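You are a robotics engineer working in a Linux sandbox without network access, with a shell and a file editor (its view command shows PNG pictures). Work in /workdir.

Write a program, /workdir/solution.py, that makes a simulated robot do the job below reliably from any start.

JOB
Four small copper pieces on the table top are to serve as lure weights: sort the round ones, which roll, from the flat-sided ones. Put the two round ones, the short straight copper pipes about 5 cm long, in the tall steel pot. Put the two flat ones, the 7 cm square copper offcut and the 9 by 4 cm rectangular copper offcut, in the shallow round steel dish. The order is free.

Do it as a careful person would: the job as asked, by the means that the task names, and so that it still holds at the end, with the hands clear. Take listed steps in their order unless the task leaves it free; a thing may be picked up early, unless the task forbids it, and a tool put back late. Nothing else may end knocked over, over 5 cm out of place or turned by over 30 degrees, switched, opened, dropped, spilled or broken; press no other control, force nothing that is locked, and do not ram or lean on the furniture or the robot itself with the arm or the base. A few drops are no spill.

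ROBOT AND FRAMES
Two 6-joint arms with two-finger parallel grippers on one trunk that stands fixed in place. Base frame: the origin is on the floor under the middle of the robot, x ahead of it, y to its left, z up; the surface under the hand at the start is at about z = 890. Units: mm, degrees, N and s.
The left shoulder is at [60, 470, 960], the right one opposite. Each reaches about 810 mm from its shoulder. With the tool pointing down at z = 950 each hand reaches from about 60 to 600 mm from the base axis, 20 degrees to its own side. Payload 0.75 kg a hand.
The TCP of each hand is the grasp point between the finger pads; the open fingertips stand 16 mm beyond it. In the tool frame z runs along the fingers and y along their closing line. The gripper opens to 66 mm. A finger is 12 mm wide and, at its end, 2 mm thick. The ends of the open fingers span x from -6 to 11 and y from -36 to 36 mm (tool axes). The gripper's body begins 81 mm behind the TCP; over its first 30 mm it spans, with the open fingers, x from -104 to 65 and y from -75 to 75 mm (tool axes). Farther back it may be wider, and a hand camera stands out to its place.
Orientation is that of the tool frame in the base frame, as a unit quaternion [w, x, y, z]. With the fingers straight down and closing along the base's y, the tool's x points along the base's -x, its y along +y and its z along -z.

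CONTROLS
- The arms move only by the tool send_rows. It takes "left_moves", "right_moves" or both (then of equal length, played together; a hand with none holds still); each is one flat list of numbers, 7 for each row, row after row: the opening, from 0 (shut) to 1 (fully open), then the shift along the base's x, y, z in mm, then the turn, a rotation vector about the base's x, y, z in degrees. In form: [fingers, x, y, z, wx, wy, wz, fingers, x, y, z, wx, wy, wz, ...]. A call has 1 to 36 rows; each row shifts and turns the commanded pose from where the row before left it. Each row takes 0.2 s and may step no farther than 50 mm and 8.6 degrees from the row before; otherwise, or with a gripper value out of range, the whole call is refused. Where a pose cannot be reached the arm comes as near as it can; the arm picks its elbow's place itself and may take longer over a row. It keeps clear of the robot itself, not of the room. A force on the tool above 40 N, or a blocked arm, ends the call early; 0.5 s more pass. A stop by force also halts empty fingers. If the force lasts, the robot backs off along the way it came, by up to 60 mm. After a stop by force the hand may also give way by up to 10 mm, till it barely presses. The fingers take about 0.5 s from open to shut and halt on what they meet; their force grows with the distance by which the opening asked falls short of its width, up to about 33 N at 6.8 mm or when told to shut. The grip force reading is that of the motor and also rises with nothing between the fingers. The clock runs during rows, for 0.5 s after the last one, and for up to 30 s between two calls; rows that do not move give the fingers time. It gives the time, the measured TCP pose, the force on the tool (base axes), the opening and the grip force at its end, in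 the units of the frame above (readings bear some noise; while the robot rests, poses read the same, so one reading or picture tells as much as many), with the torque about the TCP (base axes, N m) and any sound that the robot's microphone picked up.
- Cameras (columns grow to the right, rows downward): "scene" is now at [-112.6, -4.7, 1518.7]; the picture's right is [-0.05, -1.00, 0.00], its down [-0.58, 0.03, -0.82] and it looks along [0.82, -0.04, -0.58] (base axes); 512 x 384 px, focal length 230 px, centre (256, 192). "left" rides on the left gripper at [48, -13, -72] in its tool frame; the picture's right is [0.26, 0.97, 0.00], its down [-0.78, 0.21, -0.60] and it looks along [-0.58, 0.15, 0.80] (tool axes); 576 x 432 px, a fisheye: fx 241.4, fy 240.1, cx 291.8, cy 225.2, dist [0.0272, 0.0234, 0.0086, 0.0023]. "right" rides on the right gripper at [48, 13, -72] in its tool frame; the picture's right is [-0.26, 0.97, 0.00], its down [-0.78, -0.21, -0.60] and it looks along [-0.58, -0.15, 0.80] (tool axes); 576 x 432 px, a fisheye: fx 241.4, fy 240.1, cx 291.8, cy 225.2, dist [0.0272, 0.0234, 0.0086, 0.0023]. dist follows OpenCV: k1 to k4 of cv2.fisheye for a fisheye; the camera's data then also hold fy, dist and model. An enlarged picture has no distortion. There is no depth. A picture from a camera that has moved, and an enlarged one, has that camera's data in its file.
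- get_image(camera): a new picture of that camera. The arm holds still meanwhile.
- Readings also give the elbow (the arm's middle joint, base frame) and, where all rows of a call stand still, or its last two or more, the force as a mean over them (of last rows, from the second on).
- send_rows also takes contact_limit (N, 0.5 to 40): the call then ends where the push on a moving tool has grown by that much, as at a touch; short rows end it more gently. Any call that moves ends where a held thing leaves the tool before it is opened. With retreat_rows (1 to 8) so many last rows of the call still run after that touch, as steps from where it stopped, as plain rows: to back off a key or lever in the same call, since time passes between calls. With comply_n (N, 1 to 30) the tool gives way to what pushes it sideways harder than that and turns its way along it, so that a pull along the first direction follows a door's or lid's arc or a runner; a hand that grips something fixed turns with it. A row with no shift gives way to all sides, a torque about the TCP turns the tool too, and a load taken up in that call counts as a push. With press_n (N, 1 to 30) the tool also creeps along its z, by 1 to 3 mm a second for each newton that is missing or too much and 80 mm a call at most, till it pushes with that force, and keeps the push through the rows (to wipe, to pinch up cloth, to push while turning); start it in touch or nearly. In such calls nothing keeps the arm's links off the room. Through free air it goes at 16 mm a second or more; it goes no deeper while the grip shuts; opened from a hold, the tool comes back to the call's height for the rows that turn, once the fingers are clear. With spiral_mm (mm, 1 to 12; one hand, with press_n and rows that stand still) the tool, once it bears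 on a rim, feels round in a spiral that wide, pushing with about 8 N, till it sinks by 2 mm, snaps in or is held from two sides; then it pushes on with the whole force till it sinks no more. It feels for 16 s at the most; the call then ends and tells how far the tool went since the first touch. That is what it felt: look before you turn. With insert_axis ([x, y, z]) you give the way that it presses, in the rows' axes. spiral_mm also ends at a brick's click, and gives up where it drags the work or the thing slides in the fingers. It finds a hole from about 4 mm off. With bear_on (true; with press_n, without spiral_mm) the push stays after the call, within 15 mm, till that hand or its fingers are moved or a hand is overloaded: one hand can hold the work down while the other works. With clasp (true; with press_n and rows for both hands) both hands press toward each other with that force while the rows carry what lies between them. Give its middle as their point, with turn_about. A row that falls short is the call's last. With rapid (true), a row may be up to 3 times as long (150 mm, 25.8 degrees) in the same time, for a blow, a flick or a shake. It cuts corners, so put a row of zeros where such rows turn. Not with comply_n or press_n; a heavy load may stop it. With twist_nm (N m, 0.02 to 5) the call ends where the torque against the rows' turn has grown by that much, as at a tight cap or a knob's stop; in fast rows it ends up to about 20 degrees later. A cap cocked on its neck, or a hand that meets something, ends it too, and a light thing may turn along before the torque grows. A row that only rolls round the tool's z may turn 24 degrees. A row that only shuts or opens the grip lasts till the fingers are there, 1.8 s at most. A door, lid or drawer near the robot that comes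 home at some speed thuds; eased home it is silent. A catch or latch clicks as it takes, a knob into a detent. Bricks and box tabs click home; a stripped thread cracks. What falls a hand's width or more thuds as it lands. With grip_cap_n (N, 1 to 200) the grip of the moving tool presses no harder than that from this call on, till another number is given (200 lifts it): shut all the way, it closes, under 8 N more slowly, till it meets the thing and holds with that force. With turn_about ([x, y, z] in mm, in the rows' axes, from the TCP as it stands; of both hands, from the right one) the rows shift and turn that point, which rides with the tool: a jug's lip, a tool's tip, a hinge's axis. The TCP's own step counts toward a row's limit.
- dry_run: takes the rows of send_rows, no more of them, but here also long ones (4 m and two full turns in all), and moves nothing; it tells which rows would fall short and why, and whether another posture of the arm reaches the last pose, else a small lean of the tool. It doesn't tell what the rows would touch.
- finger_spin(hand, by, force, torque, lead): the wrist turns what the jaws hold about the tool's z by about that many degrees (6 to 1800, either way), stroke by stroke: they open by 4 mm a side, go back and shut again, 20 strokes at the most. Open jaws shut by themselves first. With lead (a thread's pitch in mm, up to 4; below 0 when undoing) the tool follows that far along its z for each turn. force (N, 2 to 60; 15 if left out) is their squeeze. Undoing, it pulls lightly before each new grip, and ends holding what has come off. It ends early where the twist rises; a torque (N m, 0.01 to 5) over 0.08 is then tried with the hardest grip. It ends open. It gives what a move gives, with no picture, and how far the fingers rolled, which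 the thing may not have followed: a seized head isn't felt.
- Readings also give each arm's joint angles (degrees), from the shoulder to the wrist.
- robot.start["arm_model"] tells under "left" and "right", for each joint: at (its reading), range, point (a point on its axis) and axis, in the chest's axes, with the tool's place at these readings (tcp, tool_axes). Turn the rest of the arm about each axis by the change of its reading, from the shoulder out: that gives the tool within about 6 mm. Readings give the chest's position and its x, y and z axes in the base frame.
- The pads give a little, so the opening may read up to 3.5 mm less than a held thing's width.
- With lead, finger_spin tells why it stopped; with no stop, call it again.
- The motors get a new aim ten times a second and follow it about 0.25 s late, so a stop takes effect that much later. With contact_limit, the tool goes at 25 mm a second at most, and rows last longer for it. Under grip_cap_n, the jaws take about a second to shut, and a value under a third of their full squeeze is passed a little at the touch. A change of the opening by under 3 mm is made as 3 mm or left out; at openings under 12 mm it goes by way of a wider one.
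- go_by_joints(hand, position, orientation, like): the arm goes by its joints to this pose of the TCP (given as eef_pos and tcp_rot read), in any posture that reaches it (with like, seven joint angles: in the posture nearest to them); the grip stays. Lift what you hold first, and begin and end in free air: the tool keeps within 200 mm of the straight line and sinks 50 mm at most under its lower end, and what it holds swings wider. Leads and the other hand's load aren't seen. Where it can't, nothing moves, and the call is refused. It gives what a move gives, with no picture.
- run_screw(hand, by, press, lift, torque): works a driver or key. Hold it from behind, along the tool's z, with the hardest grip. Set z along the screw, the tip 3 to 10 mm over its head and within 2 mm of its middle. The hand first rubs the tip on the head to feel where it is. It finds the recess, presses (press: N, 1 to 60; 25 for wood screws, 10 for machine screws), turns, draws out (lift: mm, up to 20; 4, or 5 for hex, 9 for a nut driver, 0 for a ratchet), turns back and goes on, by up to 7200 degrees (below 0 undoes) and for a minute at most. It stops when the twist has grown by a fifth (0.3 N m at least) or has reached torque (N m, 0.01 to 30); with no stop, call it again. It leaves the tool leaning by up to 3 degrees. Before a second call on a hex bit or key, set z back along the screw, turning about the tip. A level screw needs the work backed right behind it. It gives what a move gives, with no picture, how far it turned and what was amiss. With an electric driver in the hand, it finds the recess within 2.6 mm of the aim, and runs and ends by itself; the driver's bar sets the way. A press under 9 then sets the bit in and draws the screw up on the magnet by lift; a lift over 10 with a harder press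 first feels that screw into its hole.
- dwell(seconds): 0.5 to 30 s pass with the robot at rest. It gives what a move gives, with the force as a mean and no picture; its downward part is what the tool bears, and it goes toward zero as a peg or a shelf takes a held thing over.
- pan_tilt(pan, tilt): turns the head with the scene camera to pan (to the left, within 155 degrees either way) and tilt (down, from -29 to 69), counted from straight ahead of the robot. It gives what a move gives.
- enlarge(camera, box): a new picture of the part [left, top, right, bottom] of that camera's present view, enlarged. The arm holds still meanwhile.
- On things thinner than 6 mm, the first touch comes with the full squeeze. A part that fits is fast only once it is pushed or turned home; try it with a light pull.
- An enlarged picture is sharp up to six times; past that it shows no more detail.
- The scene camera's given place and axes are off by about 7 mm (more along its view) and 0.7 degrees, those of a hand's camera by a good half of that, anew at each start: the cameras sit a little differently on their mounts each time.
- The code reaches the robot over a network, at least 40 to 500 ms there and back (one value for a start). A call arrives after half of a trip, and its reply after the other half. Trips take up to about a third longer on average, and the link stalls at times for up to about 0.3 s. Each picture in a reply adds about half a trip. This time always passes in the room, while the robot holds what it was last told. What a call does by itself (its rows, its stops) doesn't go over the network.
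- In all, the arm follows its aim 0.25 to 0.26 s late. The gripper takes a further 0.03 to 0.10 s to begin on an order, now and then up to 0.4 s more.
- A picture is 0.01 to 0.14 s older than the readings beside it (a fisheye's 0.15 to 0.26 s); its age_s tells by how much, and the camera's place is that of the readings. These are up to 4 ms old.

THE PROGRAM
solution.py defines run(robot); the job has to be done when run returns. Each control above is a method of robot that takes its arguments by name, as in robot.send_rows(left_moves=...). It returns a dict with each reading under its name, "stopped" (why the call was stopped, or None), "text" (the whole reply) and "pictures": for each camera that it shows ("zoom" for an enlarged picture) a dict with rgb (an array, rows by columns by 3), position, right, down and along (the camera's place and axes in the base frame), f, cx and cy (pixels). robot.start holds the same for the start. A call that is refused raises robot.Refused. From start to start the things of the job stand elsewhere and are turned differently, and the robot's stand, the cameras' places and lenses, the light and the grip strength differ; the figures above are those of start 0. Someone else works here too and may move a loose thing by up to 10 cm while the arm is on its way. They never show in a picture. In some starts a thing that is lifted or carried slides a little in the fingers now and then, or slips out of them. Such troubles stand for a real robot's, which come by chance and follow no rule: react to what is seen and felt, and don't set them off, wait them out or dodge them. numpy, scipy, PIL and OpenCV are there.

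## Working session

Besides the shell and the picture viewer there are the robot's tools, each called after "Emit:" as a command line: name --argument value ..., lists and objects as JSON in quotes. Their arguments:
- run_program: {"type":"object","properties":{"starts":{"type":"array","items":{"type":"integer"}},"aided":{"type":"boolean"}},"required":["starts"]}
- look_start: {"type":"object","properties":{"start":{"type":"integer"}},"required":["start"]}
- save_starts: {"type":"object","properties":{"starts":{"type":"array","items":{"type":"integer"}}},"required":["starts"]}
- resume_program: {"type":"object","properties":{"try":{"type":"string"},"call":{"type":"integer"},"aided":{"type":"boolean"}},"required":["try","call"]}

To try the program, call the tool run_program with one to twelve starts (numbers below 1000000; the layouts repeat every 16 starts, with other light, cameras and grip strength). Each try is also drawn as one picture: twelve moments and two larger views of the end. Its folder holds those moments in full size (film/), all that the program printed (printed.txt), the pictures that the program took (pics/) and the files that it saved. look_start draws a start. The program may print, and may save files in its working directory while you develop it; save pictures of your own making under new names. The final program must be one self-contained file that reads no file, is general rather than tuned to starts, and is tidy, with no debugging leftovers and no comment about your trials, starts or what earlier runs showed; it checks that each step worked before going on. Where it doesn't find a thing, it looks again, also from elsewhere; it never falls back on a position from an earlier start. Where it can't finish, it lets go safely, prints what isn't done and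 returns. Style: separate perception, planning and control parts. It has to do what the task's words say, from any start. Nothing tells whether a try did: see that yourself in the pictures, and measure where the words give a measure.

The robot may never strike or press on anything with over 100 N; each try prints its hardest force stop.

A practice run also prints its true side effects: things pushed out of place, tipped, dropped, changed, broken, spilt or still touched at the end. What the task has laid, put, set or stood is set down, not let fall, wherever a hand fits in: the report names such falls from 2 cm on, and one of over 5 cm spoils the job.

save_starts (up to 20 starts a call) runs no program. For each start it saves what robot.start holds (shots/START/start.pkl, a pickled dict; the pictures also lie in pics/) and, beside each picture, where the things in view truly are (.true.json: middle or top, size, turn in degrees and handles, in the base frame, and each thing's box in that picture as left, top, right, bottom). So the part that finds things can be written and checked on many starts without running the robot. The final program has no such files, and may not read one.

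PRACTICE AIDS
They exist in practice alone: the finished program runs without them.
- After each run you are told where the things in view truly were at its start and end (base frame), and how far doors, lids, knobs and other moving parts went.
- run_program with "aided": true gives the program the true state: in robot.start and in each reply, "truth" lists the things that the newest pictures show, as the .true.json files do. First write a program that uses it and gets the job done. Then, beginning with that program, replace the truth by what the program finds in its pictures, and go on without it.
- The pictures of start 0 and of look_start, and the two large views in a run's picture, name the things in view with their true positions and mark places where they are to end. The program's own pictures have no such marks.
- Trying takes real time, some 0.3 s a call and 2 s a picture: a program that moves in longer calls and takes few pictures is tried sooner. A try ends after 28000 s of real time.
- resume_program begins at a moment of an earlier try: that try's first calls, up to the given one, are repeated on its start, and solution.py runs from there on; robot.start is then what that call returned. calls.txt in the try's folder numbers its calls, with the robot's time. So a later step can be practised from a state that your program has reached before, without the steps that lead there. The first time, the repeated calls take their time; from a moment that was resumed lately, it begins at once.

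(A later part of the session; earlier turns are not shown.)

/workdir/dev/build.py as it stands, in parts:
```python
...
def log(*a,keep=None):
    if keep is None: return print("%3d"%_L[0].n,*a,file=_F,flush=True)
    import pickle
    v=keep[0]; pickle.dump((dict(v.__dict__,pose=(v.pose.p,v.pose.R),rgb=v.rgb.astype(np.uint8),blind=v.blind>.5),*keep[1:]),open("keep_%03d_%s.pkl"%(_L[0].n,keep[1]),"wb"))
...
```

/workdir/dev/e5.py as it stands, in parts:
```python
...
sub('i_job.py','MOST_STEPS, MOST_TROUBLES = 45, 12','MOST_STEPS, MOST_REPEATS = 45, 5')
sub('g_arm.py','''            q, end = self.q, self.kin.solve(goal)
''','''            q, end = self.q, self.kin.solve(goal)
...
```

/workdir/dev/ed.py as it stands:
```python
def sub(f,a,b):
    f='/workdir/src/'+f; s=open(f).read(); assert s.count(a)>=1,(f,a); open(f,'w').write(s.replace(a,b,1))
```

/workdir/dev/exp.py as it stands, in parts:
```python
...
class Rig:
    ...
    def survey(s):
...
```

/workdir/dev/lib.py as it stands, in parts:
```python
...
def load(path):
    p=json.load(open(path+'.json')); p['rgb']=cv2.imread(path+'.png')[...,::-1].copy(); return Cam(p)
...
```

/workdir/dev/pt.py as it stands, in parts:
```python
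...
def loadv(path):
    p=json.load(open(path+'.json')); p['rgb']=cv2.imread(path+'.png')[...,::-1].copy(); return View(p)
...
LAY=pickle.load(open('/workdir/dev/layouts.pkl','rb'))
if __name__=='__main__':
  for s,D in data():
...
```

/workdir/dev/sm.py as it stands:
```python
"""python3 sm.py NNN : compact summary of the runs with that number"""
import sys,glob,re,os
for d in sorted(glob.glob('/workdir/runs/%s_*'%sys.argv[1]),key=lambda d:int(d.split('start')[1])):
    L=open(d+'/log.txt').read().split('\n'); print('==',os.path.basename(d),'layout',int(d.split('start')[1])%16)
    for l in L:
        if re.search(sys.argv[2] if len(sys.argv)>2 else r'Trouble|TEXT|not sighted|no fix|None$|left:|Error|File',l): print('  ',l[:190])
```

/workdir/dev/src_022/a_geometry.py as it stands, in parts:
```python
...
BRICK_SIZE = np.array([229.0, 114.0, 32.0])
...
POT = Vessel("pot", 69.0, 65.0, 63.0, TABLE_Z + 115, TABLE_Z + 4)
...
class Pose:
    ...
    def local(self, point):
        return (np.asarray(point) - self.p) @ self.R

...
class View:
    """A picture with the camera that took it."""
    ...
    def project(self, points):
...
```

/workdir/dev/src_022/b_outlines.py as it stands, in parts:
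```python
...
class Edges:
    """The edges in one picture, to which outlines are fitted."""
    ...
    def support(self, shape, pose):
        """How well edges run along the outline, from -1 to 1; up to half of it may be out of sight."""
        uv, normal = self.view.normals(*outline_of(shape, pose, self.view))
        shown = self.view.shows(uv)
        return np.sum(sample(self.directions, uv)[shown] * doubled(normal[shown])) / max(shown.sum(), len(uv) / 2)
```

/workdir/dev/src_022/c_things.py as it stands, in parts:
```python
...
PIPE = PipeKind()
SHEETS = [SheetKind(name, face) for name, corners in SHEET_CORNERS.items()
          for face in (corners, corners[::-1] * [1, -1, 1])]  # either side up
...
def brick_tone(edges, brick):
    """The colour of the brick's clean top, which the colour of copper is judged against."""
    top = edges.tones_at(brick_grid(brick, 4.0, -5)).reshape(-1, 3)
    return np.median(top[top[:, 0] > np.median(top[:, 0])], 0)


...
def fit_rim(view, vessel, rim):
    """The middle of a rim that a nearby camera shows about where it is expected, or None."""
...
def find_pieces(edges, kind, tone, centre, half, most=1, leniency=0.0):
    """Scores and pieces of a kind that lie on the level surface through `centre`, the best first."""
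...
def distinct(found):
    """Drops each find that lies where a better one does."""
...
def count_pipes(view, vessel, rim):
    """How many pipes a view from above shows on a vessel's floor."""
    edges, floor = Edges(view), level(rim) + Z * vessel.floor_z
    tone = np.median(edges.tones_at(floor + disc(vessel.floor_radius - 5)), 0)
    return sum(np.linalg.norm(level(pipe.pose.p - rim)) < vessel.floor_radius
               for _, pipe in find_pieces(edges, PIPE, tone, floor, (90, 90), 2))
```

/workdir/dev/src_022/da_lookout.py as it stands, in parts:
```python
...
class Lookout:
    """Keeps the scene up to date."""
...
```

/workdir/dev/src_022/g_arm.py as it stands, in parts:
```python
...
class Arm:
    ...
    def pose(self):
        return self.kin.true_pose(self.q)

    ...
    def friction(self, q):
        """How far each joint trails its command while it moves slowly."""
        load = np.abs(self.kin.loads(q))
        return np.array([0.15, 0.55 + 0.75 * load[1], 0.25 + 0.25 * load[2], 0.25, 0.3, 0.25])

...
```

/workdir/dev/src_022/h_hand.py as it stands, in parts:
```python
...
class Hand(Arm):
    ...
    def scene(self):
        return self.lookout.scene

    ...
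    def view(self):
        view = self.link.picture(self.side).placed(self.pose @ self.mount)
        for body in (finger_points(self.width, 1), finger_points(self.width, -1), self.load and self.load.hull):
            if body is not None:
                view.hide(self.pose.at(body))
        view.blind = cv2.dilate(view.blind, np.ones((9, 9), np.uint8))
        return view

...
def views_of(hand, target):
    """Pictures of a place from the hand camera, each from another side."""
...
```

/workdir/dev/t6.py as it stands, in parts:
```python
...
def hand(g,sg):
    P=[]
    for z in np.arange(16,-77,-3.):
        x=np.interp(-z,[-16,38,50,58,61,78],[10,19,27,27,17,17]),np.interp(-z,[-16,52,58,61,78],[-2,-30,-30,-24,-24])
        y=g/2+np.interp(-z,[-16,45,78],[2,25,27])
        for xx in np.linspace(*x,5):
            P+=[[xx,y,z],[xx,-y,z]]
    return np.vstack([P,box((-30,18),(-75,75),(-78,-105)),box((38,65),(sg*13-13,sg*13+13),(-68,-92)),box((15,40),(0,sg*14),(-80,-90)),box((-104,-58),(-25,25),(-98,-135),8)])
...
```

```bash
cd /workdir/dev; cat > e6.py <<'E'
from ed import sub
sub('g_arm.py','[0.15, 0.55 + 0.75 * load[1], 0.25 + 0.25 * load[2], 0.25, 0.3, 0.25]','[0.18, 0.55 + 0.75 * load[1], 0.15 + 0.18 * load[2], 0.2, 0.2, 0.2]')
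E
python3 e6.py
cat > x6.py <<'E'
_pip=put_in_pot; _cnt=[0]
def put_in_pot(hand):
    _pip(hand); _cnt[0]+=1; rim=hand.scene.vessels[POT]
    def keep(v,name):
        r=fit_rim(v,POT,rim); n=count_pipes(v,POT,rim if r is None else r)
        log("POTVIEW",name,_cnt[0],"seen",n,"cam",v.pose.p-rim,None if r is None else r-rim); log(keep=(v,name,rim,_cnt[0]))
    keep(hand.view(),"retreat")
    for i,v in enumerate(views_of(hand,rim)):
        keep(v,"above%d"%i); break
E
python3 build.py x6.py
```

```text
(no output)
```

Emit:
run_program --starts '[80,81,83,84,85,86,87,90]'

```text
start 80: the program ran to its end; ended at 364 s after 171 calls; force stops 0; side effects: none; picture: runs/023_start80/film.png
truly, at the start (base frame, mm): short copper pipe middle [413.0, 125.0, 930.0], turned -162.0 degrees; steel quench pot middle [614.0, -32.0, 948.0], turned -146.0 degrees; short copper pipe middle [363.0, 8.0, 930.0], turned 77.0 degrees; copper offcut middle [363.0, 18.0, 922.0], turned 167.0 degrees; dish top [430.0, -176.0, 904.0], turned -90.0 degrees; copper offcut middle [404.0, 120.0, 922.0], turned -162.0 degrees; steel parts dish middle [430.0, -176.0, 911.0], turned -90.0 degrees; firebrick middle [390.0, 44.0, 906.0], turned -90.0 degrees; first bend of the curved copper strip middle [603.0, 422.0, 890.0], turned to 0.0 degrees (shut 0.0, open 70.0); second bend of the curved copper strip middle [604.0, 377.0, 890.0], turned to 0.0 degrees (shut 0.0, open 70.0)
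truly, at the end (base frame, mm): steel quench pot middle [614.0, -32.0, 948.0], turned -146.0 degrees; copper offcut middle [438.0, -173.0, 904.0], turned -170.0 degrees; dish top [430.0, -176.0, 904.0], turned -90.0 degrees; copper offcut middle [443.0, -174.0, 905.0], turned 102.0 degrees; wooden mallet middle [410.0, -396.0, 920.0], turned -86.0 degrees; steel parts dish middle [430.0, -176.0, 911.0], turned -90.0 degrees; first bend of the curved copper strip middle [603.0, 422.0, 890.0], turned to 0.0 degrees (shut 0.0, open 70.0); second bend of the curved copper strip middle [604.0, 377.0, 890.0], turned to 0.0 degrees (shut 0.0, open 70.0); third bend of the curved copper strip middle [608.0, 331.0, 890.0], turned to 0.0 degrees (shut 0.0, open 70.0); curved copper strip middle [614.0, 286.0, 890.0], turned -90.0 degrees; firebrick middle [390.0, 44.0, 906.0], turned -90.0 degrees; fourth bend of the curved copper strip middle [624.0, 242.0, 890.0], turned to 0.0 degrees (shut 0.0, open 70.0)
truly, parts that move: first bend of the curved copper strip turns from 0 (shut) to 70 (open) degrees: 0 at the start, 0 to 0 on the way, 0 at the end; second bend of the curved copper strip turns from 0 (shut) to 70 (open) degrees: 0 at the start, 0 to 0 on the way, 0 at the end; third bend of the curved copper strip turns from 0 (shut) to 70 (open) degrees: 0 at the start, 0 to 0 on the way, 0 at the end; fourth bend of the curved copper strip turns from 0 (shut) to 70 (open) degrees: 0 at the start, 0 to 0 on the way, 0 at the end; sixth bend of the curved copper strip turns from 0 (shut) to 70 (open) degrees: 0 at the start, 0 to 0 on the way, 0 at the end; fifth bend of the curved copper strip turns from 0 (shut) to 70 (open) degrees: 0 at the start, 0 to 0 on the way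, 0 at the end; twelfth bend of the large copper sheet turns from 0 (shut) to 45 (open) degrees: -0 at the start, -0 to -0 on the way, -0 at the end
Done: both pipes are in the pot and both offcuts in the dish.

start 81: the program ran to its end; ended at 281 s after 144 calls; force stops 0; side effects: none; picture: runs/023_start81/film.png
truly, at the start (base frame, mm): short copper pipe middle [356.0, 114.0, 930.0], turned -132.0 degrees; steel quench pot middle [581.0, 5.0, 948.0], turned -93.0 degrees; short copper pipe middle [354.0, 9.0, 930.0], turned -111.0 degrees; copper offcut middle [352.0, -1.0, 922.0], turned -21.0 degrees; dish top [415.0, -130.0, 904.0], turned -90.0 degrees; copper offcut middle [351.0, 105.0, 922.0], turned -132.0 degrees; wooden mallet middle [395.0, -350.0, 920.0], turned -86.0 degrees; first bend of the curved copper strip middle [553.0, 422.0, 890.0], turned to 0.0 degrees (shut 0.0, open 70.0); second bend of the curved copper strip middle [554.0, 377.0, 890.0], turned to 0.0 degrees (shut 0.0, open 70.0); third bend of the curved copper strip middle [558.0, 331.0, 890.0], turned to 0.0 degrees (shut 0.0, open 70.0); curved copper strip middle [564.0, 286.0, 890.0], turned -90.0 degrees; propane torch middle [655.0, -607.0, 1071.0], turned -160.0 degrees; torch gas valve middle [679.0, -675.0, 1181.0], turned to 0.0 degrees (shut 0.0, open 180.0); steel parts dish middle [415.0, -130.0, 911.0], turned -90.0 degrees; fourth bend of the curved copper strip middle [574.0, 242.0, 890.0], turned to 0.0 degrees (shut 0.0, open 70.0)
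truly, at the end (base frame, mm): steel quench pot middle [581.0, 5.0, 948.0], turned -93.0 degrees; copper offcut middle [428.0, -126.0, 904.0], turned 7.0 degrees; dish top [415.0, -130.0, 904.0], turned -90.0 degrees; copper offcut middle [440.0, -123.0, 905.0], turned -131.0 degrees; wooden mallet middle [395.0, -350.0, 920.0], turned -86.0 degrees; first bend of the curved copper strip middle [553.0, 422.0, 890.0], turned to 0.0 degrees (shut 0.0, open 70.0); second bend of the curved copper strip middle [554.0, 377.0, 890.0], turned to 0.0 degrees (shut 0.0, open 70.0); third bend of the curved copper strip middle [558.0, 331.0, 890.0], turned to 0.0 degrees (shut 0.0, open 70.0); steel parts dish middle [415.0, -130.0, 911.0], turned -90.0 degrees; curved copper strip middle [564.0, 286.0, 890.0], turned -90.0 degrees; firebrick middle [375.0, 90.0, 906.0], turned -90.0 degrees; fourth bend of the curved copper strip middle [574.0, 242.0, 890.0], turned to 0.0 degrees (shut 0.0, open 70.0); fifth bend of the curved copper strip middle [586.0, 198.0, 890.0], turned to 0.0 degrees (shut 0.0, open 70.0); propane torch middle [655.0, -607.0, 1071.0], turned -160.0 degrees
truly, parts that move: first bend of the curved copper strip turns from 0 (shut) to 70 (open) degrees: 0 at the start, 0 to 0 on the way, 0 at the end; second bend of the curved copper strip turns from 0 (shut) to 70 (open) degrees: 0 at the start, 0 to 0 on the way, 0 at the end; third bend of the curved copper strip turns from 0 (shut) to 70 (open) degrees: 0 at the start, 0 to 0 on the way, 0 at the end; torch gas valve turns from 0 (shut) to 180 (open) degrees: 0 at the start, 0 to 0 on the way, 0 at the end; fourth bend of the curved copper strip turns from 0 (shut) to 70 (open) degrees: 0 at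 the start, 0 to 0 on the way, 0 at the end; fifth bend of the curved copper strip turns from 0 (shut) to 70 (open) degrees: 0 at the start, 0 to 0 on the way, 0 at the end; sixth bend of the curved copper strip turns from 0 (shut) to 70 (open) degrees: 0 at the start, 0 to 0 on the way, 0 at the end
Done: both pipes are in the pot and both offcuts in the dish.

start 83: the program ran to its end; ended at 295 s after 146 calls; force stops 0; side effects: none; picture: runs/023_start83/film.png
truly, at the start (base frame, mm): short copper pipe middle [302.0, 73.0, 930.0], turned -19.0 degrees; steel quench pot middle [538.0, -54.0, 948.0], turned 24.0 degrees; short copper pipe middle [341.0, -90.0, 930.0], turned 114.0 degrees; copper offcut middle [335.0, -82.0, 922.0], turned -156.0 degrees; dish top [380.0, -232.0, 904.0], turned -90.0 degrees; copper offcut middle [312.0, 72.0, 922.0], turned -19.0 degrees; firebrick middle [340.0, -12.0, 906.0], turned -90.0 degrees; steel parts dish middle [380.0, -232.0, 911.0], turned -90.0 degrees; first bend of the curved copper strip middle [553.0, 372.0, 890.0], turned to 0.0 degrees (shut 0.0, open 70.0); second bend of the curved copper strip middle [554.0, 327.0, 890.0], turned to 0.0 degrees (shut 0.0, open 70.0); third bend of the curved copper strip middle [558.0, 281.0, 890.0], turned to 0.0 degrees (shut 0.0, open 70.0)
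truly, at the end (base frame, mm): short copper pipe middle [525.0, -25.0, 902.0], turned 119.0 degrees; steel quench pot middle [538.0, -54.0, 948.0], turned 23.0 degrees; copper offcut middle [393.0, -229.0, 907.0], turned -166.0 degrees; dish top [380.0, -232.0, 904.0], turned -90.0 degrees; copper offcut middle [394.0, -230.0, 904.0], turned 0.0 degrees; wooden mallet middle [360.0, -452.0, 920.0], turned -86.0 degrees; steel parts dish middle [380.0, -232.0, 911.0], turned -90.0 degrees; first bend of the curved copper strip middle [553.0, 372.0, 890.0], turned to 0.0 degrees (shut 0.0, open 70.0); second bend of the curved copper strip middle [554.0, 327.0, 890.0], turned to 0.0 degrees (shut 0.0, open 70.0); third bend of the curved copper strip middle [558.0, 281.0, 890.0], turned to 0.0 degrees (shut 0.0, open 70.0); curved copper strip middle [564.0, 236.0, 890.0], turned -90.0 degrees; fourth bend of the curved copper strip middle [574.0, 192.0, 890.0], turned to 0.0 degrees (shut 0.0, open 70.0); firebrick middle [340.0, -12.0, 906.0], turned -90.0 degrees
truly, parts that move: first bend of the curved copper strip turns from 0 (shut) to 70 (open) degrees: 0 at the start, 0 to 0 on the way, 0 at the end; second bend of the curved copper strip turns from 0 (shut) to 70 (open) degrees: 0 at the start, 0 to 0 on the way, 0 at the end; third bend of the curved copper strip turns from 0 (shut) to 70 (open) degrees: 0 at the start, 0 to 0 on the way, 0 at the end; fourth bend of the curved copper strip turns from 0 (shut) to 70 (open) degrees: 0 at the start, 0 to 0 on the way, 0 at the end; fifth bend of the curved copper strip turns from 0 (shut) to 70 (open) degrees: 0 at the start, 0 to 0 on the way, 0 at the end; sixth bend of the curved copper strip turns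 from 0 (shut) to 70 (open) degrees: 0 at the start, 0 to 0 on the way, 0 at the end
Done: both pipes are in the pot and both offcuts in the dish.

start 84: the program ran to its end; ended at 369 s after 184 calls; force stops 0; side effects: none; picture: runs/023_start84/film.png
truly, at the start (base frame, mm): short copper pipe middle [307.0, 122.0, 930.0], turned 32.0 degrees; steel quench pot middle [608.0, 151.0, 948.0], turned 82.0 degrees; short copper pipe middle [355.0, 21.0, 930.0], turned 169.0 degrees; copper offcut middle [345.0, 21.0, 922.0], turned -101.0 degrees; dish top [380.0, -118.0, 904.0], turned -90.0 degrees; copper offcut middle [314.0, 129.0, 922.0], turned 32.0 degrees; wooden mallet middle [360.0, -338.0, 920.0], turned -86.0 degrees; firebrick middle [340.0, 102.0, 906.0], turned -90.0 degrees; red igniter button middle [653.0, -452.0, 1233.0], slid to -0.0 (shut 0.0, open 4.0); torch gas valve middle [679.0, -525.0, 1181.0], turned to 0.0 degrees (shut 0.0, open 180.0); propane torch middle [655.0, -457.0, 1071.0], turned -160.0 degrees; steel parts dish middle [380.0, -118.0, 911.0], turned -90.0 degrees; sixth bend of the curved copper strip middle [600.0, 305.0, 890.0], turned to 0.0 degrees (shut 0.0, open 70.0); fifth bend of the curved copper strip middle [586.0, 348.0, 890.0], turned to 0.0 degrees (shut 0.0, open 70.0)
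truly, at the end (base frame, mm): steel quench pot middle [608.0, 151.0, 948.0], turned 82.0 degrees; copper offcut middle [392.0, -116.0, 904.0], turned -138.0 degrees; dish top [380.0, -118.0, 904.0], turned -90.0 degrees; copper offcut middle [389.0, -112.0, 905.0], turned 15.0 degrees; wooden mallet middle [360.0, -338.0, 920.0], turned -86.0 degrees; curved copper strip middle [564.0, 436.0, 890.0], turned -90.0 degrees; third bend of the curved copper strip middle [558.0, 481.0, 890.0], turned to 0.0 degrees (shut 0.0, open 70.0); red igniter button middle [653.0, -452.0, 1233.0], slid to -0.0 (shut 0.0, open 4.0); fourth bend of the curved copper strip middle [574.0, 392.0, 890.0], turned to 0.0 degrees (shut 0.0, open 70.0); steel parts dish middle [380.0, -118.0, 911.0], turned -90.0 degrees; second bend of the curved copper strip middle [554.0, 527.0, 890.0], turned to 0.0 degrees (shut 0.0, open 70.0); firebrick middle [340.0, 101.0, 906.0], turned -90.0 degrees; fifth bend of the curved copper strip middle [586.0, 348.0, 890.0], turned to 0.0 degrees (shut 0.0, open 70.0); propane torch middle [655.0, -457.0, 1071.0], turned -160.0 degrees; first bend of the curved copper strip middle [553.0, 572.0, 890.0], turned to 0.0 degrees (shut 0.0, open 70.0); sixth bend of the curved copper strip middle [600.0, 305.0, 890.0], turned to 0.0 degrees (shut 0.0, open 70.0)
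truly, parts that move: red igniter button slides from 0 (shut) to 4 (open) mm: -0 at the start, -0 to -0 on the way, -0 at the end; torch gas valve turns from 0 (shut) to 180 (open) degrees: 0 at the start, 0 to 0 on the way, 0 at the end; sixth bend of the curved copper strip turns from 0 (shut) to 70 (open) degrees: 0 at the start, 0 to 0 on the way, 0 at the end; fifth bend of the curved copper strip turns from 0 (shut) to 70 (open) degrees: 0 at the start, 0 to 0 on the way, 0 at the end; third bend of the curved copper strip turns from 0 (shut) to 70 (open) degrees: 0 at the start, 0 to 0 on the way, 0 at the end; fourth bend of the curved copper strip turns from 0 (shut) to 70 (open) degrees: 0 at the start, 0 to 0 on the way, 0 at the end; second bend of the curved copper strip turns from 0 (shut) to 70 (open) degrees: 0 at the start, 0 to 0 on the way, 0 at the end; twelfth bend of the large copper sheet turns from 0 (shut) to 45 (open) degrees: -0 at the start, -0 to -0 on the way, -0 at the end
Done: both pipes are in the pot and both offcuts in the dish.

start 85: the program ran to its end; ended at 452 s after 214 calls; force stops 0; side effects: none; picture: runs/023_start85/film.png
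truly, at the start (base frame, mm): short copper pipe middle [340.0, 95.0, 930.0], turned -121.0 degrees; steel quench pot middle [514.0, 76.0, 948.0], turned -87.0 degrees; short copper pipe middle [327.0, -8.0, 930.0], turned -76.0 degrees; copper offcut middle [332.0, -17.0, 922.0], turned 14.0 degrees; dish top [366.0, -180.0, 904.0], turned -90.0 degrees; copper offcut middle [337.0, 85.0, 922.0], turned -121.0 degrees; firebrick middle [326.0, 40.0, 906.0], turned -90.0 degrees; steel parts dish middle [366.0, -180.0, 911.0], turned -90.0 degrees
truly, at the end (base frame, mm): steel quench pot middle [514.0, 76.0, 948.0], turned -87.0 degrees; copper offcut middle [380.0, -172.0, 904.0], turned 25.0 degrees; dish top [366.0, -180.0, 904.0], turned -90.0 degrees; copper offcut middle [376.0, -173.0, 905.0], turned -29.0 degrees; wooden mallet middle [346.0, -400.0, 920.0], turned -86.0 degrees; steel parts dish middle [366.0, -180.0, 911.0], turned -90.0 degrees; first bend of the curved copper strip middle [603.0, 372.0, 890.0], turned to 0.0 degrees (shut 0.0, open 70.0); second bend of the curved copper strip middle [604.0, 327.0, 890.0], turned to 0.0 degrees (shut 0.0, open 70.0); third bend of the curved copper strip middle [608.0, 281.0, 890.0], turned to 0.0 degrees (shut 0.0, open 70.0); firebrick middle [326.0, 40.0, 906.0], turned -90.0 degrees; curved copper strip middle [614.0, 236.0, 890.0], turned -90.0 degrees
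truly, parts that move: first bend of the curved copper strip turns from 0 (shut) to 70 (open) degrees: 0 at the start, 0 to 0 on the way, 0 at the end; second bend of the curved copper strip turns from 0 (shut) to 70 (open) degrees: 0 at the start, 0 to 0 on the way, 0 at the end; third bend of the curved copper strip turns from 0 (shut) to 70 (open) degrees: 0 at the start, 0 to 0 on the way, 0 at the end; fifth bend of the curved copper strip turns from 0 (shut) to 70 (open) degrees: 0 at the start, 0 to 0 on the way, 0 at the end; fourth bend of the curved copper strip turns from 0 (shut) to 70 (open) degrees: 0 at the start, 0 to 0 on the way, 0 at the end; sixth bend of the curved copper strip turns from 0 (shut) to 70 (open) degrees: 0 at the start, 0 to 0 on the way, 0 at the end
Trouble: the pipe is not where it was
Done: both pipes are in the pot and both offcuts in the dish.

start 86: the program ran to its end; ended at 350 s after 184 calls; force stops 0; side effects: none; picture: runs/023_start86/film.png
truly, at the start (base frame, mm): short copper pipe middle [300.0, 78.0, 930.0], turned -149.0 degrees; steel quench pot middle [505.0, 8.0, 948.0], turned 153.0 degrees; short copper pipe middle [284.0, -32.0, 930.0], turned -162.0 degrees; copper offcut middle [275.0, -37.0, 922.0], turned -72.0 degrees; dish top [349.0, -180.0, 904.0], turned -90.0 degrees; copper offcut middle [293.0, 71.0, 922.0], turned -149.0 degrees; steel parts dish middle [349.0, -180.0, 911.0], turned -90.0 degrees; firebrick middle [309.0, 40.0, 906.0], turned -90.0 degrees; first bend of the curved copper strip middle [553.0, 372.0, 890.0], turned to 0.0 degrees (shut 0.0, open 70.0); second bend of the curved copper strip middle [554.0, 327.0, 890.0], turned to 0.0 degrees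 (shut 0.0, open 70.0); third bend of the curved copper strip middle [558.0, 281.0, 890.0], turned to 0.0 degrees (shut 0.0, open 70.0); wooden mallet middle [329.0, -400.0, 920.0], turned -86.0 degrees
truly, at the end (base frame, mm): steel quench pot middle [505.0, 8.0, 948.0], turned 153.0 degrees; copper offcut middle [364.0, -175.0, 904.0], turned 1.0 degrees; dish top [349.0, -180.0, 904.0], turned -90.0 degrees; copper offcut middle [362.0, -177.0, 905.0], turned 106.0 degrees; wooden mallet middle [329.0, -400.0, 920.0], turned -86.0 degrees; steel parts dish middle [349.0, -180.0, 911.0], turned -90.0 degrees; first bend of the curved copper strip middle [553.0, 372.0, 890.0], turned to 0.0 degrees (shut 0.0, open 70.0); second bend of the curved copper strip middle [554.0, 327.0, 890.0], turned to 0.0 degrees (shut 0.0, open 70.0); third bend of the curved copper strip middle [558.0, 281.0, 890.0], turned to 0.0 degrees (shut 0.0, open 70.0); curved copper strip middle [564.0, 235.0, 890.0], turned -90.0 degrees; fourth bend of the curved copper strip middle [574.0, 192.0, 890.0], turned to 0.0 degrees (shut 0.0, open 70.0); firebrick middle [310.0, 39.0, 906.0], turned -90.0 degrees; red igniter button middle [653.0, -652.0, 1233.0], slid to -0.0 (shut 0.0, open 4.0)
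truly, parts that move: first bend of the curved copper strip turns from 0 (shut) to 70 (open) degrees: 0 at the start, 0 to 0 on the way, 0 at the end; second bend of the curved copper strip turns from 0 (shut) to 70 (open) degrees: 0 at the start, 0 to 0 on the way, 0 at the end; third bend of the curved copper strip turns from 0 (shut) to 70 (open) degrees: 0 at the start, 0 to 0 on the way, 0 at the end; fourth bend of the curved copper strip turns from 0 (shut) to 70 (open) degrees: 0 at the start, 0 to 0 on the way, 0 at the end; fifth bend of the curved copper strip turns from 0 (shut) to 70 (open) degrees: 0 at the start, 0 to 0 on the way, 0 at the end; sixth bend of the curved copper strip turns from 0 (shut) to 70 (open) degrees: 0 at the start, 0 to 0 on the way, 0 at the end; red igniter button slides from 0 (shut) to 4 (open) mm: -0 at the start, -0 to -0 on the way, -0 at the end
Done: both pipes are in the pot and both offcuts in the dish.

start 87: the program ran to its end; ended at 356 s after 174 calls; force stops 0; side effects: none; picture: runs/023_start87/film.png
truly, at the start (base frame, mm): short copper pipe middle [331.0, 112.0, 930.0], turned -116.0 degrees; steel quench pot middle [521.0, -95.0, 948.0], turned -96.0 degrees; short copper pipe middle [282.0, -46.0, 930.0], turned -92.0 degrees; copper offcut middle [284.0, -56.0, 922.0], turned -2.0 degrees; dish top [348.0, -180.0, 904.0], turned -90.0 degrees; copper offcut middle [329.0, 102.0, 922.0], turned -116.0 degrees; wooden mallet middle [328.0, -400.0, 920.0], turned -86.0 degrees; first bend of the curved copper strip middle [553.0, 372.0, 890.0], turned to 0.0 degrees (shut 0.0, open 70.0); steel parts dish middle [348.0, -180.0, 911.0], turned -90.0 degrees; second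 bend of the curved copper strip middle [554.0, 327.0, 890.0], turned to 0.0 degrees (shut 0.0, open 70.0); third bend of the curved copper strip middle [558.0, 281.0, 890.0], turned to 0.0 degrees (shut 0.0, open 70.0); curved copper strip middle [564.0, 236.0, 890.0], turned -90.0 degrees; propane torch middle [655.0, -657.0, 1071.0], turned -160.0 degrees
truly, at the end (base frame, mm): steel quench pot middle [521.0, -95.0, 948.0], turned -96.0 degrees; copper offcut middle [360.0, -179.0, 904.0], turned 9.0 degrees; dish top [348.0, -180.0, 904.0], turned -90.0 degrees; copper offcut middle [356.0, -173.0, 905.0], turned -20.0 degrees; wooden mallet middle [328.0, -400.0, 920.0], turned -86.0 degrees; steel parts dish middle [348.0, -180.0, 911.0], turned -90.0 degrees; first bend of the curved copper strip middle [553.0, 372.0, 890.0], turned to 0.0 degrees (shut 0.0, open 70.0); second bend of the curved copper strip middle [554.0, 327.0, 890.0], turned to 0.0 degrees (shut 0.0, open 70.0); third bend of the curved copper strip middle [558.0, 281.0, 890.0], turned to 0.0 degrees (shut 0.0, open 70.0); curved copper strip middle [564.0, 236.0, 890.0], turned -90.0 degrees; fourth bend of the curved copper strip middle [574.0, 192.0, 890.0], turned to 0.0 degrees (shut 0.0, open 70.0); firebrick middle [308.0, 40.0, 906.0], turned -90.0 degrees
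truly, parts that move: first bend of the curved copper strip turns from 0 (shut) to 70 (open) degrees: 0 at the start, 0 to 0 on the way, 0 at the end; second bend of the curved copper strip turns from 0 (shut) to 70 (open) degrees: 0 at the start, 0 to 0 on the way, 0 at the end; third bend of the curved copper strip turns from 0 (shut) to 70 (open) degrees: 0 at the start, 0 to 0 on the way, 0 at the end; fourth bend of the curved copper strip turns from 0 (shut) to 70 (open) degrees: 0 at the start, 0 to 0 on the way, 0 at the end; fifth bend of the curved copper strip turns from 0 (shut) to 70 (open) degrees: 0 at the start, 0 to 0 on the way, 0 at the end; sixth bend of the curved copper strip turns from 0 (shut) to 70 (open) degrees: 0 at the start, 0 to 0 on the way, 0 at the end
Done: both pipes are in the pot and both offcuts in the dish.

start 90: the program ran to its end; ended at 332 s after 153 calls; force stops 0; side effects: none; picture: runs/023_start90/film.png
truly, at the start (base frame, mm): short copper pipe middle [377.0, 147.0, 930.0], turned -159.0 degrees; steel quench pot middle [678.0, 140.0, 948.0], turned -178.0 degrees; short copper pipe middle [388.0, 86.0, 930.0], turned -69.0 degrees; copper offcut middle [394.0, 77.0, 922.0], turned 21.0 degrees; dish top [430.0, -61.0, 904.0], turned -90.0 degrees; copper offcut middle [368.0, 142.0, 922.0], turned -159.0 degrees; wooden mallet middle [410.0, -281.0, 920.0], turned -86.0 degrees; firebrick middle [390.0, 159.0, 906.0], turned -90.0 degrees; steel parts dish middle [430.0, -61.0, 911.0], turned -90.0 degrees; propane torch middle [705.0, -507.0, 1071.0], turned -160.0 degrees; torch gas valve middle [729.0, -575.0, 1181.0], turned to 0.0 degrees (shut 0.0, open 180.0)
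truly, at the end (base frame, mm): steel quench pot middle [678.0, 140.0, 948.0], turned -178.0 degrees; copper offcut middle [444.0, -56.0, 904.0], turned 17.0 degrees; dish top [430.0, -61.0, 904.0], turned -90.0 degrees; copper offcut middle [444.0, -57.0, 905.0], turned 112.0 degrees; wooden mallet middle [410.0, -281.0, 920.0], turned -86.0 degrees; firebrick middle [390.0, 158.0, 906.0], turned -90.0 degrees; third bend of the curved copper strip middle [608.0, 431.0, 890.0], turned to 0.0 degrees (shut 0.0, open 70.0); curved copper strip middle [614.0, 386.0, 890.0], turned -90.0 degrees; second bend of the curved copper strip middle [604.0, 477.0, 890.0], turned to 0.0 degrees (shut 0.0, open 70.0); fourth bend of the curved copper strip middle [624.0, 342.0, 890.0], turned to 0.0 degrees (shut 0.0, open 70.0); first bend of the curved copper strip middle [603.0, 522.0, 890.0], turned to 0.0 degrees (shut 0.0, open 70.0); fifth bend of the curved copper strip middle [636.0, 298.0, 890.0], turned to 0.0 degrees (shut 0.0, open 70.0); steel parts dish middle [430.0, -61.0, 911.0], turned -90.0 degrees; propane torch middle [705.0, -507.0, 1071.0], turned -160.0 degrees; sixth bend of the curved copper strip middle [650.0, 255.0, 890.0], turned to 0.0 degrees (shut 0.0, open 70.0)
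truly, parts that move: torch gas valve turns from 0 (shut) to 180 (open) degrees: 0 at the start, 0 to 0 on the way, 0 at the end; third bend of the curved copper strip turns from 0 (shut) to 70 (open) degrees: 0 at the start, 0 to 0 on the way, 0 at the end; second bend of the curved copper strip turns from 0 (shut) to 70 (open) degrees: 0 at the start, 0 to 0 on the way, 0 at the end; first bend of the curved copper strip turns from 0 (shut) to 70 (open) degrees: 0 at the start, 0 to 0 on the way, 0 at the end; fourth bend of the curved copper strip turns from 0 (shut) to 70 (open) degrees: 0 at the start, 0 to 0 on the way, 0 at the end; fifth bend of the curved copper strip turns from 0 (shut) to 70 (open) degrees: 0 at the start, 0 to 0 on the way, 0 at the end; sixth bend of the curved copper strip turns from 0 (shut) to 70 (open) degrees: 0 at the start, 0 to 0 on the way, 0 at the end; twelfth bend of the large copper sheet turns from 0 (shut) to 45 (open) degrees: -0 at the start, -0 to -0 on the way, -0 at the end
Done: both pipes are in the pot and both offcuts in the dish.
```

```bash
cd /workdir; python3 dev/sm.py 023 'Trouble|POTVIEW|TEXT|no fix'; python3 dev/st.py 023 | grep -v ^art; python3 dev/sh.py 023; cat dev/mont.py
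cat > dev/pv.py <<'E'
from pt import *
def kview(f):
    d,*rest=pickle.load(open(f,'rb')); v=View.__new__(View); v.__dict__.update(d); v.pose=Pose(*d['pose']); v.rgb=d['rgb'].astype(np.float32); v.blind=d['blind'].astype(np.float32); return v,*rest
if __name__=='__main__':
  for name in('retreat','above0'):
    ims=[]
    for f in sorted(glob.glob('/workdir/runs/023*/keep_*_%s.pkl'%name)):
        v,_,rim,n=kview(f); c=v.project(rim-Z*60); im=cv2.getRectSubPix(v.rgb.astype(np.uint8)[...,::-1].copy(),(300,300),(float(c[0]),float(c[1])))
        cv2.putText(im,f.split('/')[-2][-2:]+' %d'%n,(5,20),0,.7,(0,255,0),2); ims.append(im)
    ims+=[ims[0]*0]*(-len(ims)%4); cv2.imwrite('/workdir/dev/pv_%s.png'%name,np.vstack([np.hstack(ims[i:i+4]) for i in range(0,len(ims),4)]))
E
cd dev; python3 pv.py
```

```text
== 023_start80 layout 0
    29 POTVIEW retreat 1 seen 1 cam [-89.  -53.3  58.2] [ 1.9  3.4 -1.7]
    54 TEXT None | ['heard: thud']
    56 POTVIEW retreat 2 seen 0 cam [-84.9  67.5  44.7] [ 4.4 -0.5 -2.1]
== 023_start81 layout 1
    30 POTVIEW retreat 1 seen 1 cam [-82.4  56.2  61.8] [ 3.1 -0.7 -1.4]
    51 TEXT None | ['heard: thud']
    53 POTVIEW retreat 2 seen 2 cam [-79.1  59.3  65.7] [ 3.8 -0.8 -2.1]
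== 023_start83 layout 3
    28 POTVIEW retreat 1 seen 1 cam [-75.6 -50.2  86.2] [ 2.9  0.7 -3.8]
    30 POTVIEW above0 1 seen 1 cam [-136.5  -98.2  158.7] [ 4.7  1.3 -3.4]
    73 POTVIEW retreat 2 seen 2 cam [-74.7 -45.9  89. ] [ 3.1  1.  -3.6]
    75 POTVIEW above0 2 seen 1 cam [-137.2 -100.7  155.8] [ 5.2  2.9 -4.3]
== 023_start84 layout 4
    29 POTVIEW retreat 1 seen 1 cam [-79.7  32.7  77.3] [ 2.7  2.5 -2.2]
    31   no fix
    31 POTVIEW above0 1 seen 1 cam [-168.6   80.7  153.1] [ 3.1  1.  -2.1]
    55 POTVIEW retreat 2 seen 2 cam [-79.3  34.2  74.4] [ 1.8  2.3 -1.5]
    57   no fix
    57 POTVIEW above0 2 seen 1 cam [-167.2   78.9  150.8] [ 4.6  0.7 -4.9]
== 023_start85 layout 5
    26 POTVIEW retreat 1 seen 1 cam [-68.2  45.2  95. ] [ 3.1  0.5 -0.8]
    28 POTVIEW above0 1 seen 1 cam [-121.2   88.9  151.4] [ 2.6 -0.4 -1.3]
    36 Trouble: the pipe is not where it was
    61 POTVIEW retreat 2 seen 2 cam [-70.2  47.6  92.8] [ 2.4  0.1 -2.1]
    63 POTVIEW above0 2 seen 2 cam [-121.7   88.5  153.4] [ 1.5  0.1 -0.9]
== 023_start86 layout 6
    30 POTVIEW retreat 1 seen 1 cam [-64.5  60.2  76.8] [ 3.5  0.7 -2.1]
    32 POTVIEW above0 1 seen 0 cam [-130.2  124.1  145.9] [ 1.4  1.8 -0.5]
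    62 POTVIEW retreat 2 seen 1 cam [-62.  -51.9  71.9] [ 3.   3.8 -1.3]
    64 POTVIEW above0 2 seen 0 cam [-130.1 -128.2  152.4] [ 1.4  0.2 -0.5]
== 023_start87 layout 7
    26 TEXT None | ['heard: thud']
    28 POTVIEW retreat 1 seen 0 cam [-82.4  76.   44.3] [-0.  -2.  -0.8]
    53 POTVIEW retreat 2 seen 2 cam [-65.7 -43.6 107.5] [ 3.1 -0.1 -2.3]
    55 POTVIEW above0 2 seen 1 cam [-103.7  -71.   146.7] [ 5.3  1.6 -4.5]
== 023_start90 layout 10
    25 TEXT None | ['heard: thud']
    27 POTVIEW retreat 1 seen 1 cam [-93.7  44.4  59.2] [ 6.1  1.9 -6.9]
    35   no fix
    46 TEXT None | ['heard: thud']
    48 POTVIEW retreat 2 seen 2 cam [-95.   43.   59.5] [ 5.9  1.2 -7. ]
    56   no fix
tries [14 21 14 11 16] miss [12. 18. 29. 34.]
0 40 asked 17.0 left (neg=overshoot) pct [-19. -11.   2.  10.  22.] unasked moved [10. 10. 20.]
1 64 asked 33.0 left (neg=overshoot) pct [-33. -13.   2.  15.  30.] unasked moved [10. 20. 40.]
2 69 asked 50.0 left (neg=overshoot) pct [-46. -22.  12.  37.  56.] unasked moved [ 50.  60. 116.]
3 60 asked 25.0 left (neg=overshoot) pct [-54. -22. -12.   5.  22.] unasked moved [20. 20. 48.]
4 62 asked 34.0 left (neg=overshoot) pct [-52. -30. -10.  11.  28.] unasked moved [20. 38. 79.]
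5 62 asked 31.0 left (neg=overshoot) pct [-71. -28. -10.   2.  28.] unasked moved [10. 28. 49.]
0 same 7 left [-15. -12.  -1.   2.   5.] fr 18.0
0 rev 6 left [-4.  5.  8. 15. 18.] fr 18.0
1 same 14 left [-32. -18.  -4.   5.  10.] fr 118.0
1 rev 9 left [ 7. 10. 11. 24. 28.] fr 117.0
2 same 13 left [-45. -27. -22.  -2.  26.] fr 29.0
2 rev 9 left [-9.  1. 27. 37. 48.] fr 29.0
3 same 6 left [-57. -42. -25. -20.  -9.] fr 20.0
3 rev 17 left [-35. -31.   2.  10.  23.] fr 20.0
4 same 9 left [-43. -24. -16. -13.  -0.] fr 20.0
4 rev 16 left [-42. -14.  -8.  10.  16.] fr 20.0
5 same 7 left [-89. -62. -34.  -8.  -2.] fr 20.0
5 rev 17 left [-48. -23.  -5.  14.  23.] fr 20.0
art80 103 l squa want [-43.  22.] -36.0 got [-35.  25.] -37 brick [0. 0. 0.] land z -2.0 F 18
art80 118 l squa want [ 20. -13.] -27.0 got [ 11. -17.] -35 brick [ 0. -0.  0.] land z -7.4 F 6
art85 134 l squa want [-38. -38.] 27.0 got [-34. -32.] 23 brick [0. 0. 0.] land z -1.1 F 14
art85 150 l squa want [-8. 33.] 46.0 got [-5. 27.] 35 brick [0. 0. 0.] land z -1.4 F 1
28 pushes; err mm, err deg, drag, len, turn: median [ 1.3  1.   0.1 26.7 19. ] mean [ 2.7  2.5  0.2 27.5 19.4] 90% [ 6.7  6.7  0.4 45.  36.6]
import sys,cv2,numpy as np
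def mont(files,out,cols=3,w=None):
    ims=[cv2.imread(f) if isinstance(f,str) else f for f in files]
    if w: ims=[cv2.resize(i,(w,int(i.shape[0]*w/i.shape[1])),interpolation=cv2.INTER_AREA if w<i.shape[1] else cv2.INTER_CUBIC) for i in ims]
    H=max(i.shape[0] for i in ims);W=max(i.shape[1] for i in ims)
    rows=(len(ims)+cols-1)//cols
    M=np.zeros((rows*H,cols*W,3),np.uint8)
    for k,i in enumerate(ims):
        M[k//cols*H:k//cols*H+i.shape[0],k%cols*W:k%cols*W+i.shape[1]]=i
    cv2.imwrite(out,M)
if __name__=='__main__':
    mont(sys.argv[4:],sys.argv[1],int(sys.argv[2]),int(sys.argv[3]) or None)
```

View /workdir/dev/pv_retreat.png

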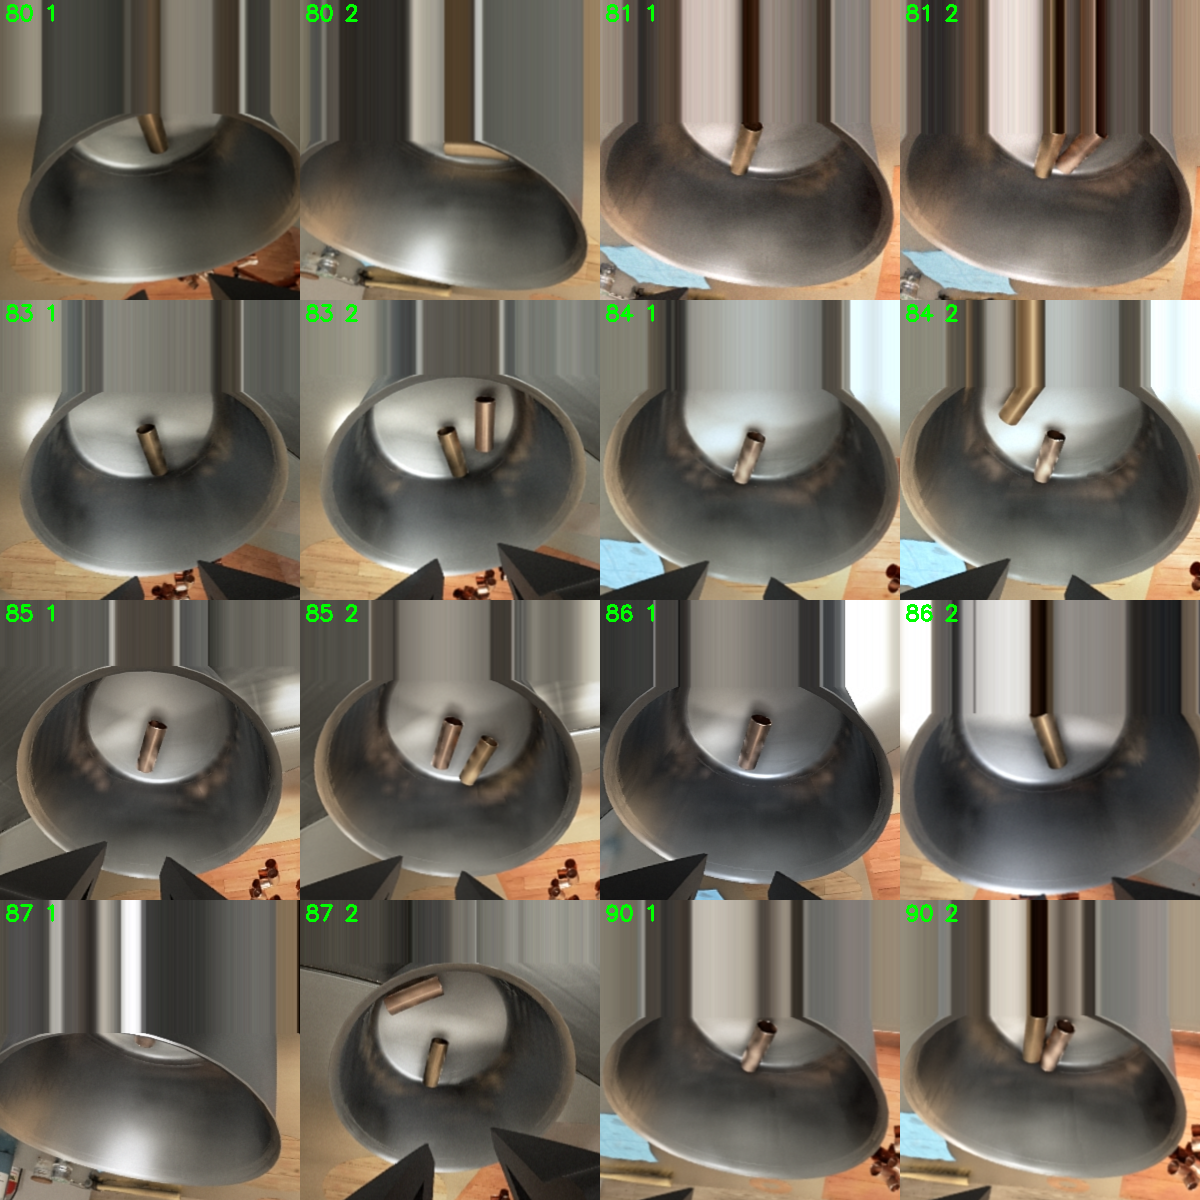

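View /workdir/dev/pv_above0.png

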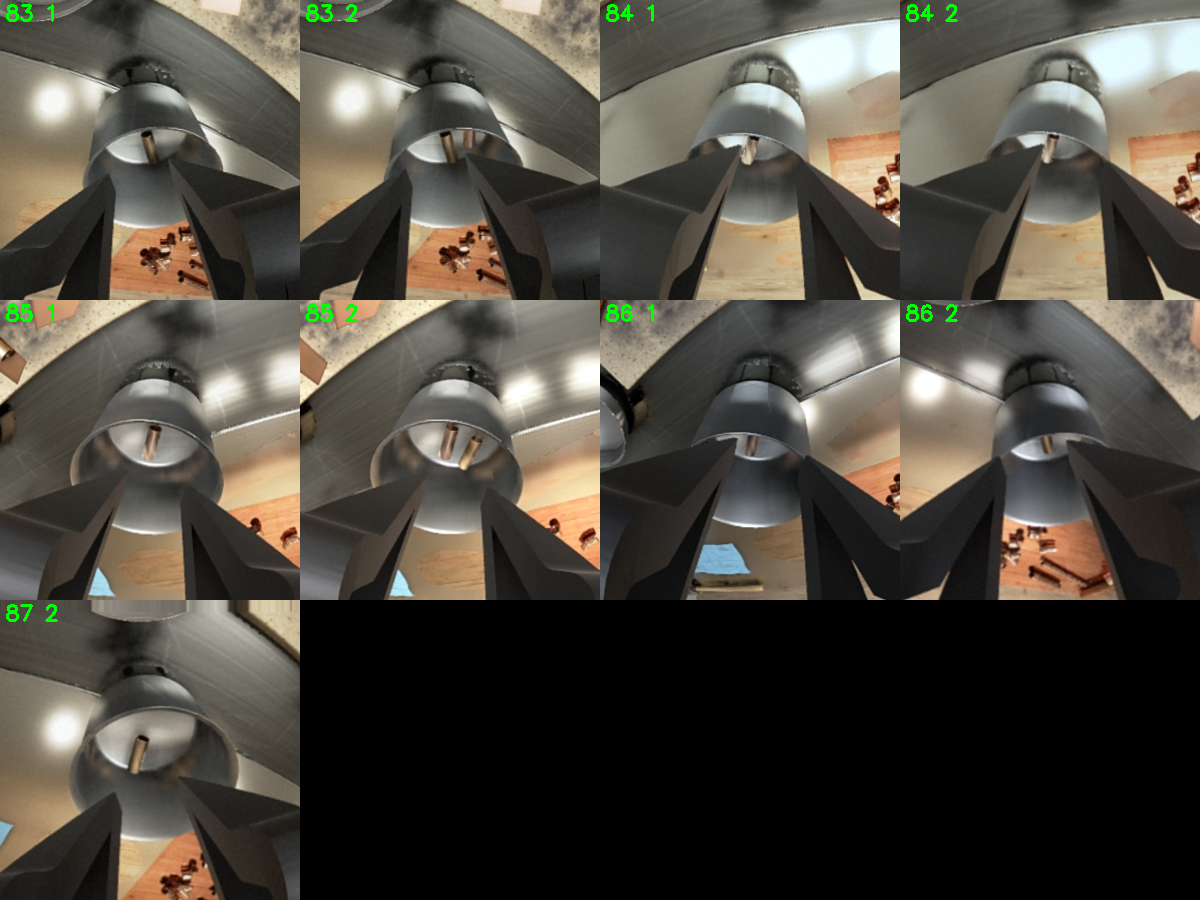

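```bash
cd /workdir/dev; cat > fp.py <<'E'
"""replays the surveys of runs offline: best pipe scores on the brick when no pipe lies there; best sheet scores when none does"""
from pt import *
import exp,re; exp.log=lambda *a:None
class Fake:
    def __init__(s,files): s.files=files; s.i=0
    def call(s,*a,**k): pass
    def picture(s,c): s.i+=1; return loadv(s.files[s.i-1][:-4])
    def enlarged(s,c,box): return s.picture(c)
res={'pipe':[],'sheet':[]}
for d in sorted(glob.glob('/workdir/runs/%s*'%sys.argv[1])):
    files=sorted(f for f in glob.glob(d+'/pics/*.png') if ('scene' in f or 'zoom' in f) and '/000_' not in f)
    starts=[i for i,f in enumerate(files) if 'scene' in os.path.basename(f)]
    L=open(d+'/log.txt').read().split('survey')[1:]
    if len(L)!=len(starts): print('skip',d,len(L),len(starts)); continue
    F=Fake(files); lo=Lookout(F)
    for k,i in enumerate(starts):
        npipe=L[k].count('find pipe'); names=set(re.findall(r'find (\w+ offcut)',L[k]))
        if k>0 and npipe==0 and len(names)>0 and k%3: continue
        F.i=i; sc=lo.survey(); E=Edges(lo.reference); tone=brick_tone(E,sc.brick); half=np.abs(sc.brick.R[:2,:2])@BRICK_SIZE[:2]/2+52
        if npipe<2:
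            f=find_pieces(E,PIPE,tone,sc.brick.p,half,2,0.3)[npipe:]
            if f: res['pipe'].append((round(f[0][0],2),round(E.support(PIPE.shape,f[0][1].pose),2),d[-2:],k,sc.brick.local(f[0][1].pose.p)[:2].round().tolist()))
        if len(names)<2 and npipe==0:
            known=distinct([x for kind in SHEETS if kind.name in names for x in find_pieces(E,kind,tone,sc.brick.p,half,1)])
            f=distinct([(9,p) for _,p in known]+[x for kind in SHEETS if kind.name not in names for x in find_pieces(E,kind,tone,sc.brick.p,half,2,0.3)])[len(known):]
            if f: res['sheet'].append((round(f[0][0],2),round(E.support(f[0][1].kind.shape,f[0][1].pose),2),d[-2:],k,sc.brick.local(f[0][1].pose.p)[:2].round().tolist()))
for k,v in res.items(): print(k,len(v),*[tuple(map(str,x)) for x in sorted(v)[::-1][:8]],sep='\n')
E
ls ../runs/023_start80/pics | head -20 | tr '\n' ' '; time python3 fp.py 022
```

```text
000_left.json 000_left.png 000_right.json 000_right.png 000_scene.json 000_scene.png 005_scene.json 005_scene.png 006_zoom.json 006_zoom.png 007_zoom.json 007_zoom.png 008_zoom.json 008_zoom.png 011_right.json 011_right.png 013_right.json 013_right.png 016_right.json 016_right.png pipe
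37
('1.02', '0.62', '66', '6', '[90.0, -93.0]')
('1.02', '0.52', '73', '1', '[59.0, -58.0]')
('0.99', '0.53', '73', '6', '[-20.0, -77.0]')
('0.98', '0.57', '73', '3', '[75.0, -59.0]')
('0.98', '0.52', '64', '1', '[-78.0, -21.0]')
('0.96', '0.49', '64', '3', '[-78.0, -20.0]')
('0.96', '0.47', '66', '3', '[89.0, -81.0]')
('0.94', '0.51', '74', '3', '[19.0, -56.0]')
sheet
18
('0.96', '0.6', '77', '6', '[137.0, 78.0]')
('0.83', '0.53', '78', '7', '[16.0, 84.0]')
('0.77', '0.51', '64', '8', '[-7.0, 84.0]')
('0.77', '0.45', '66', '6', '[74.0, 82.0]')
('0.77', '0.44', '74', '7', '[-9.0, 72.0]')
('0.76', '0.47', '78', '6', '[3.0, 72.0]')
('0.76', '0.42', '74', '6', '[-31.0, 72.0]')
('0.75', '0.5', '64', '6', '[-21.0, 72.0]')
real	1m40.087s
user	1m36.246s
sys	0m2.380s
```

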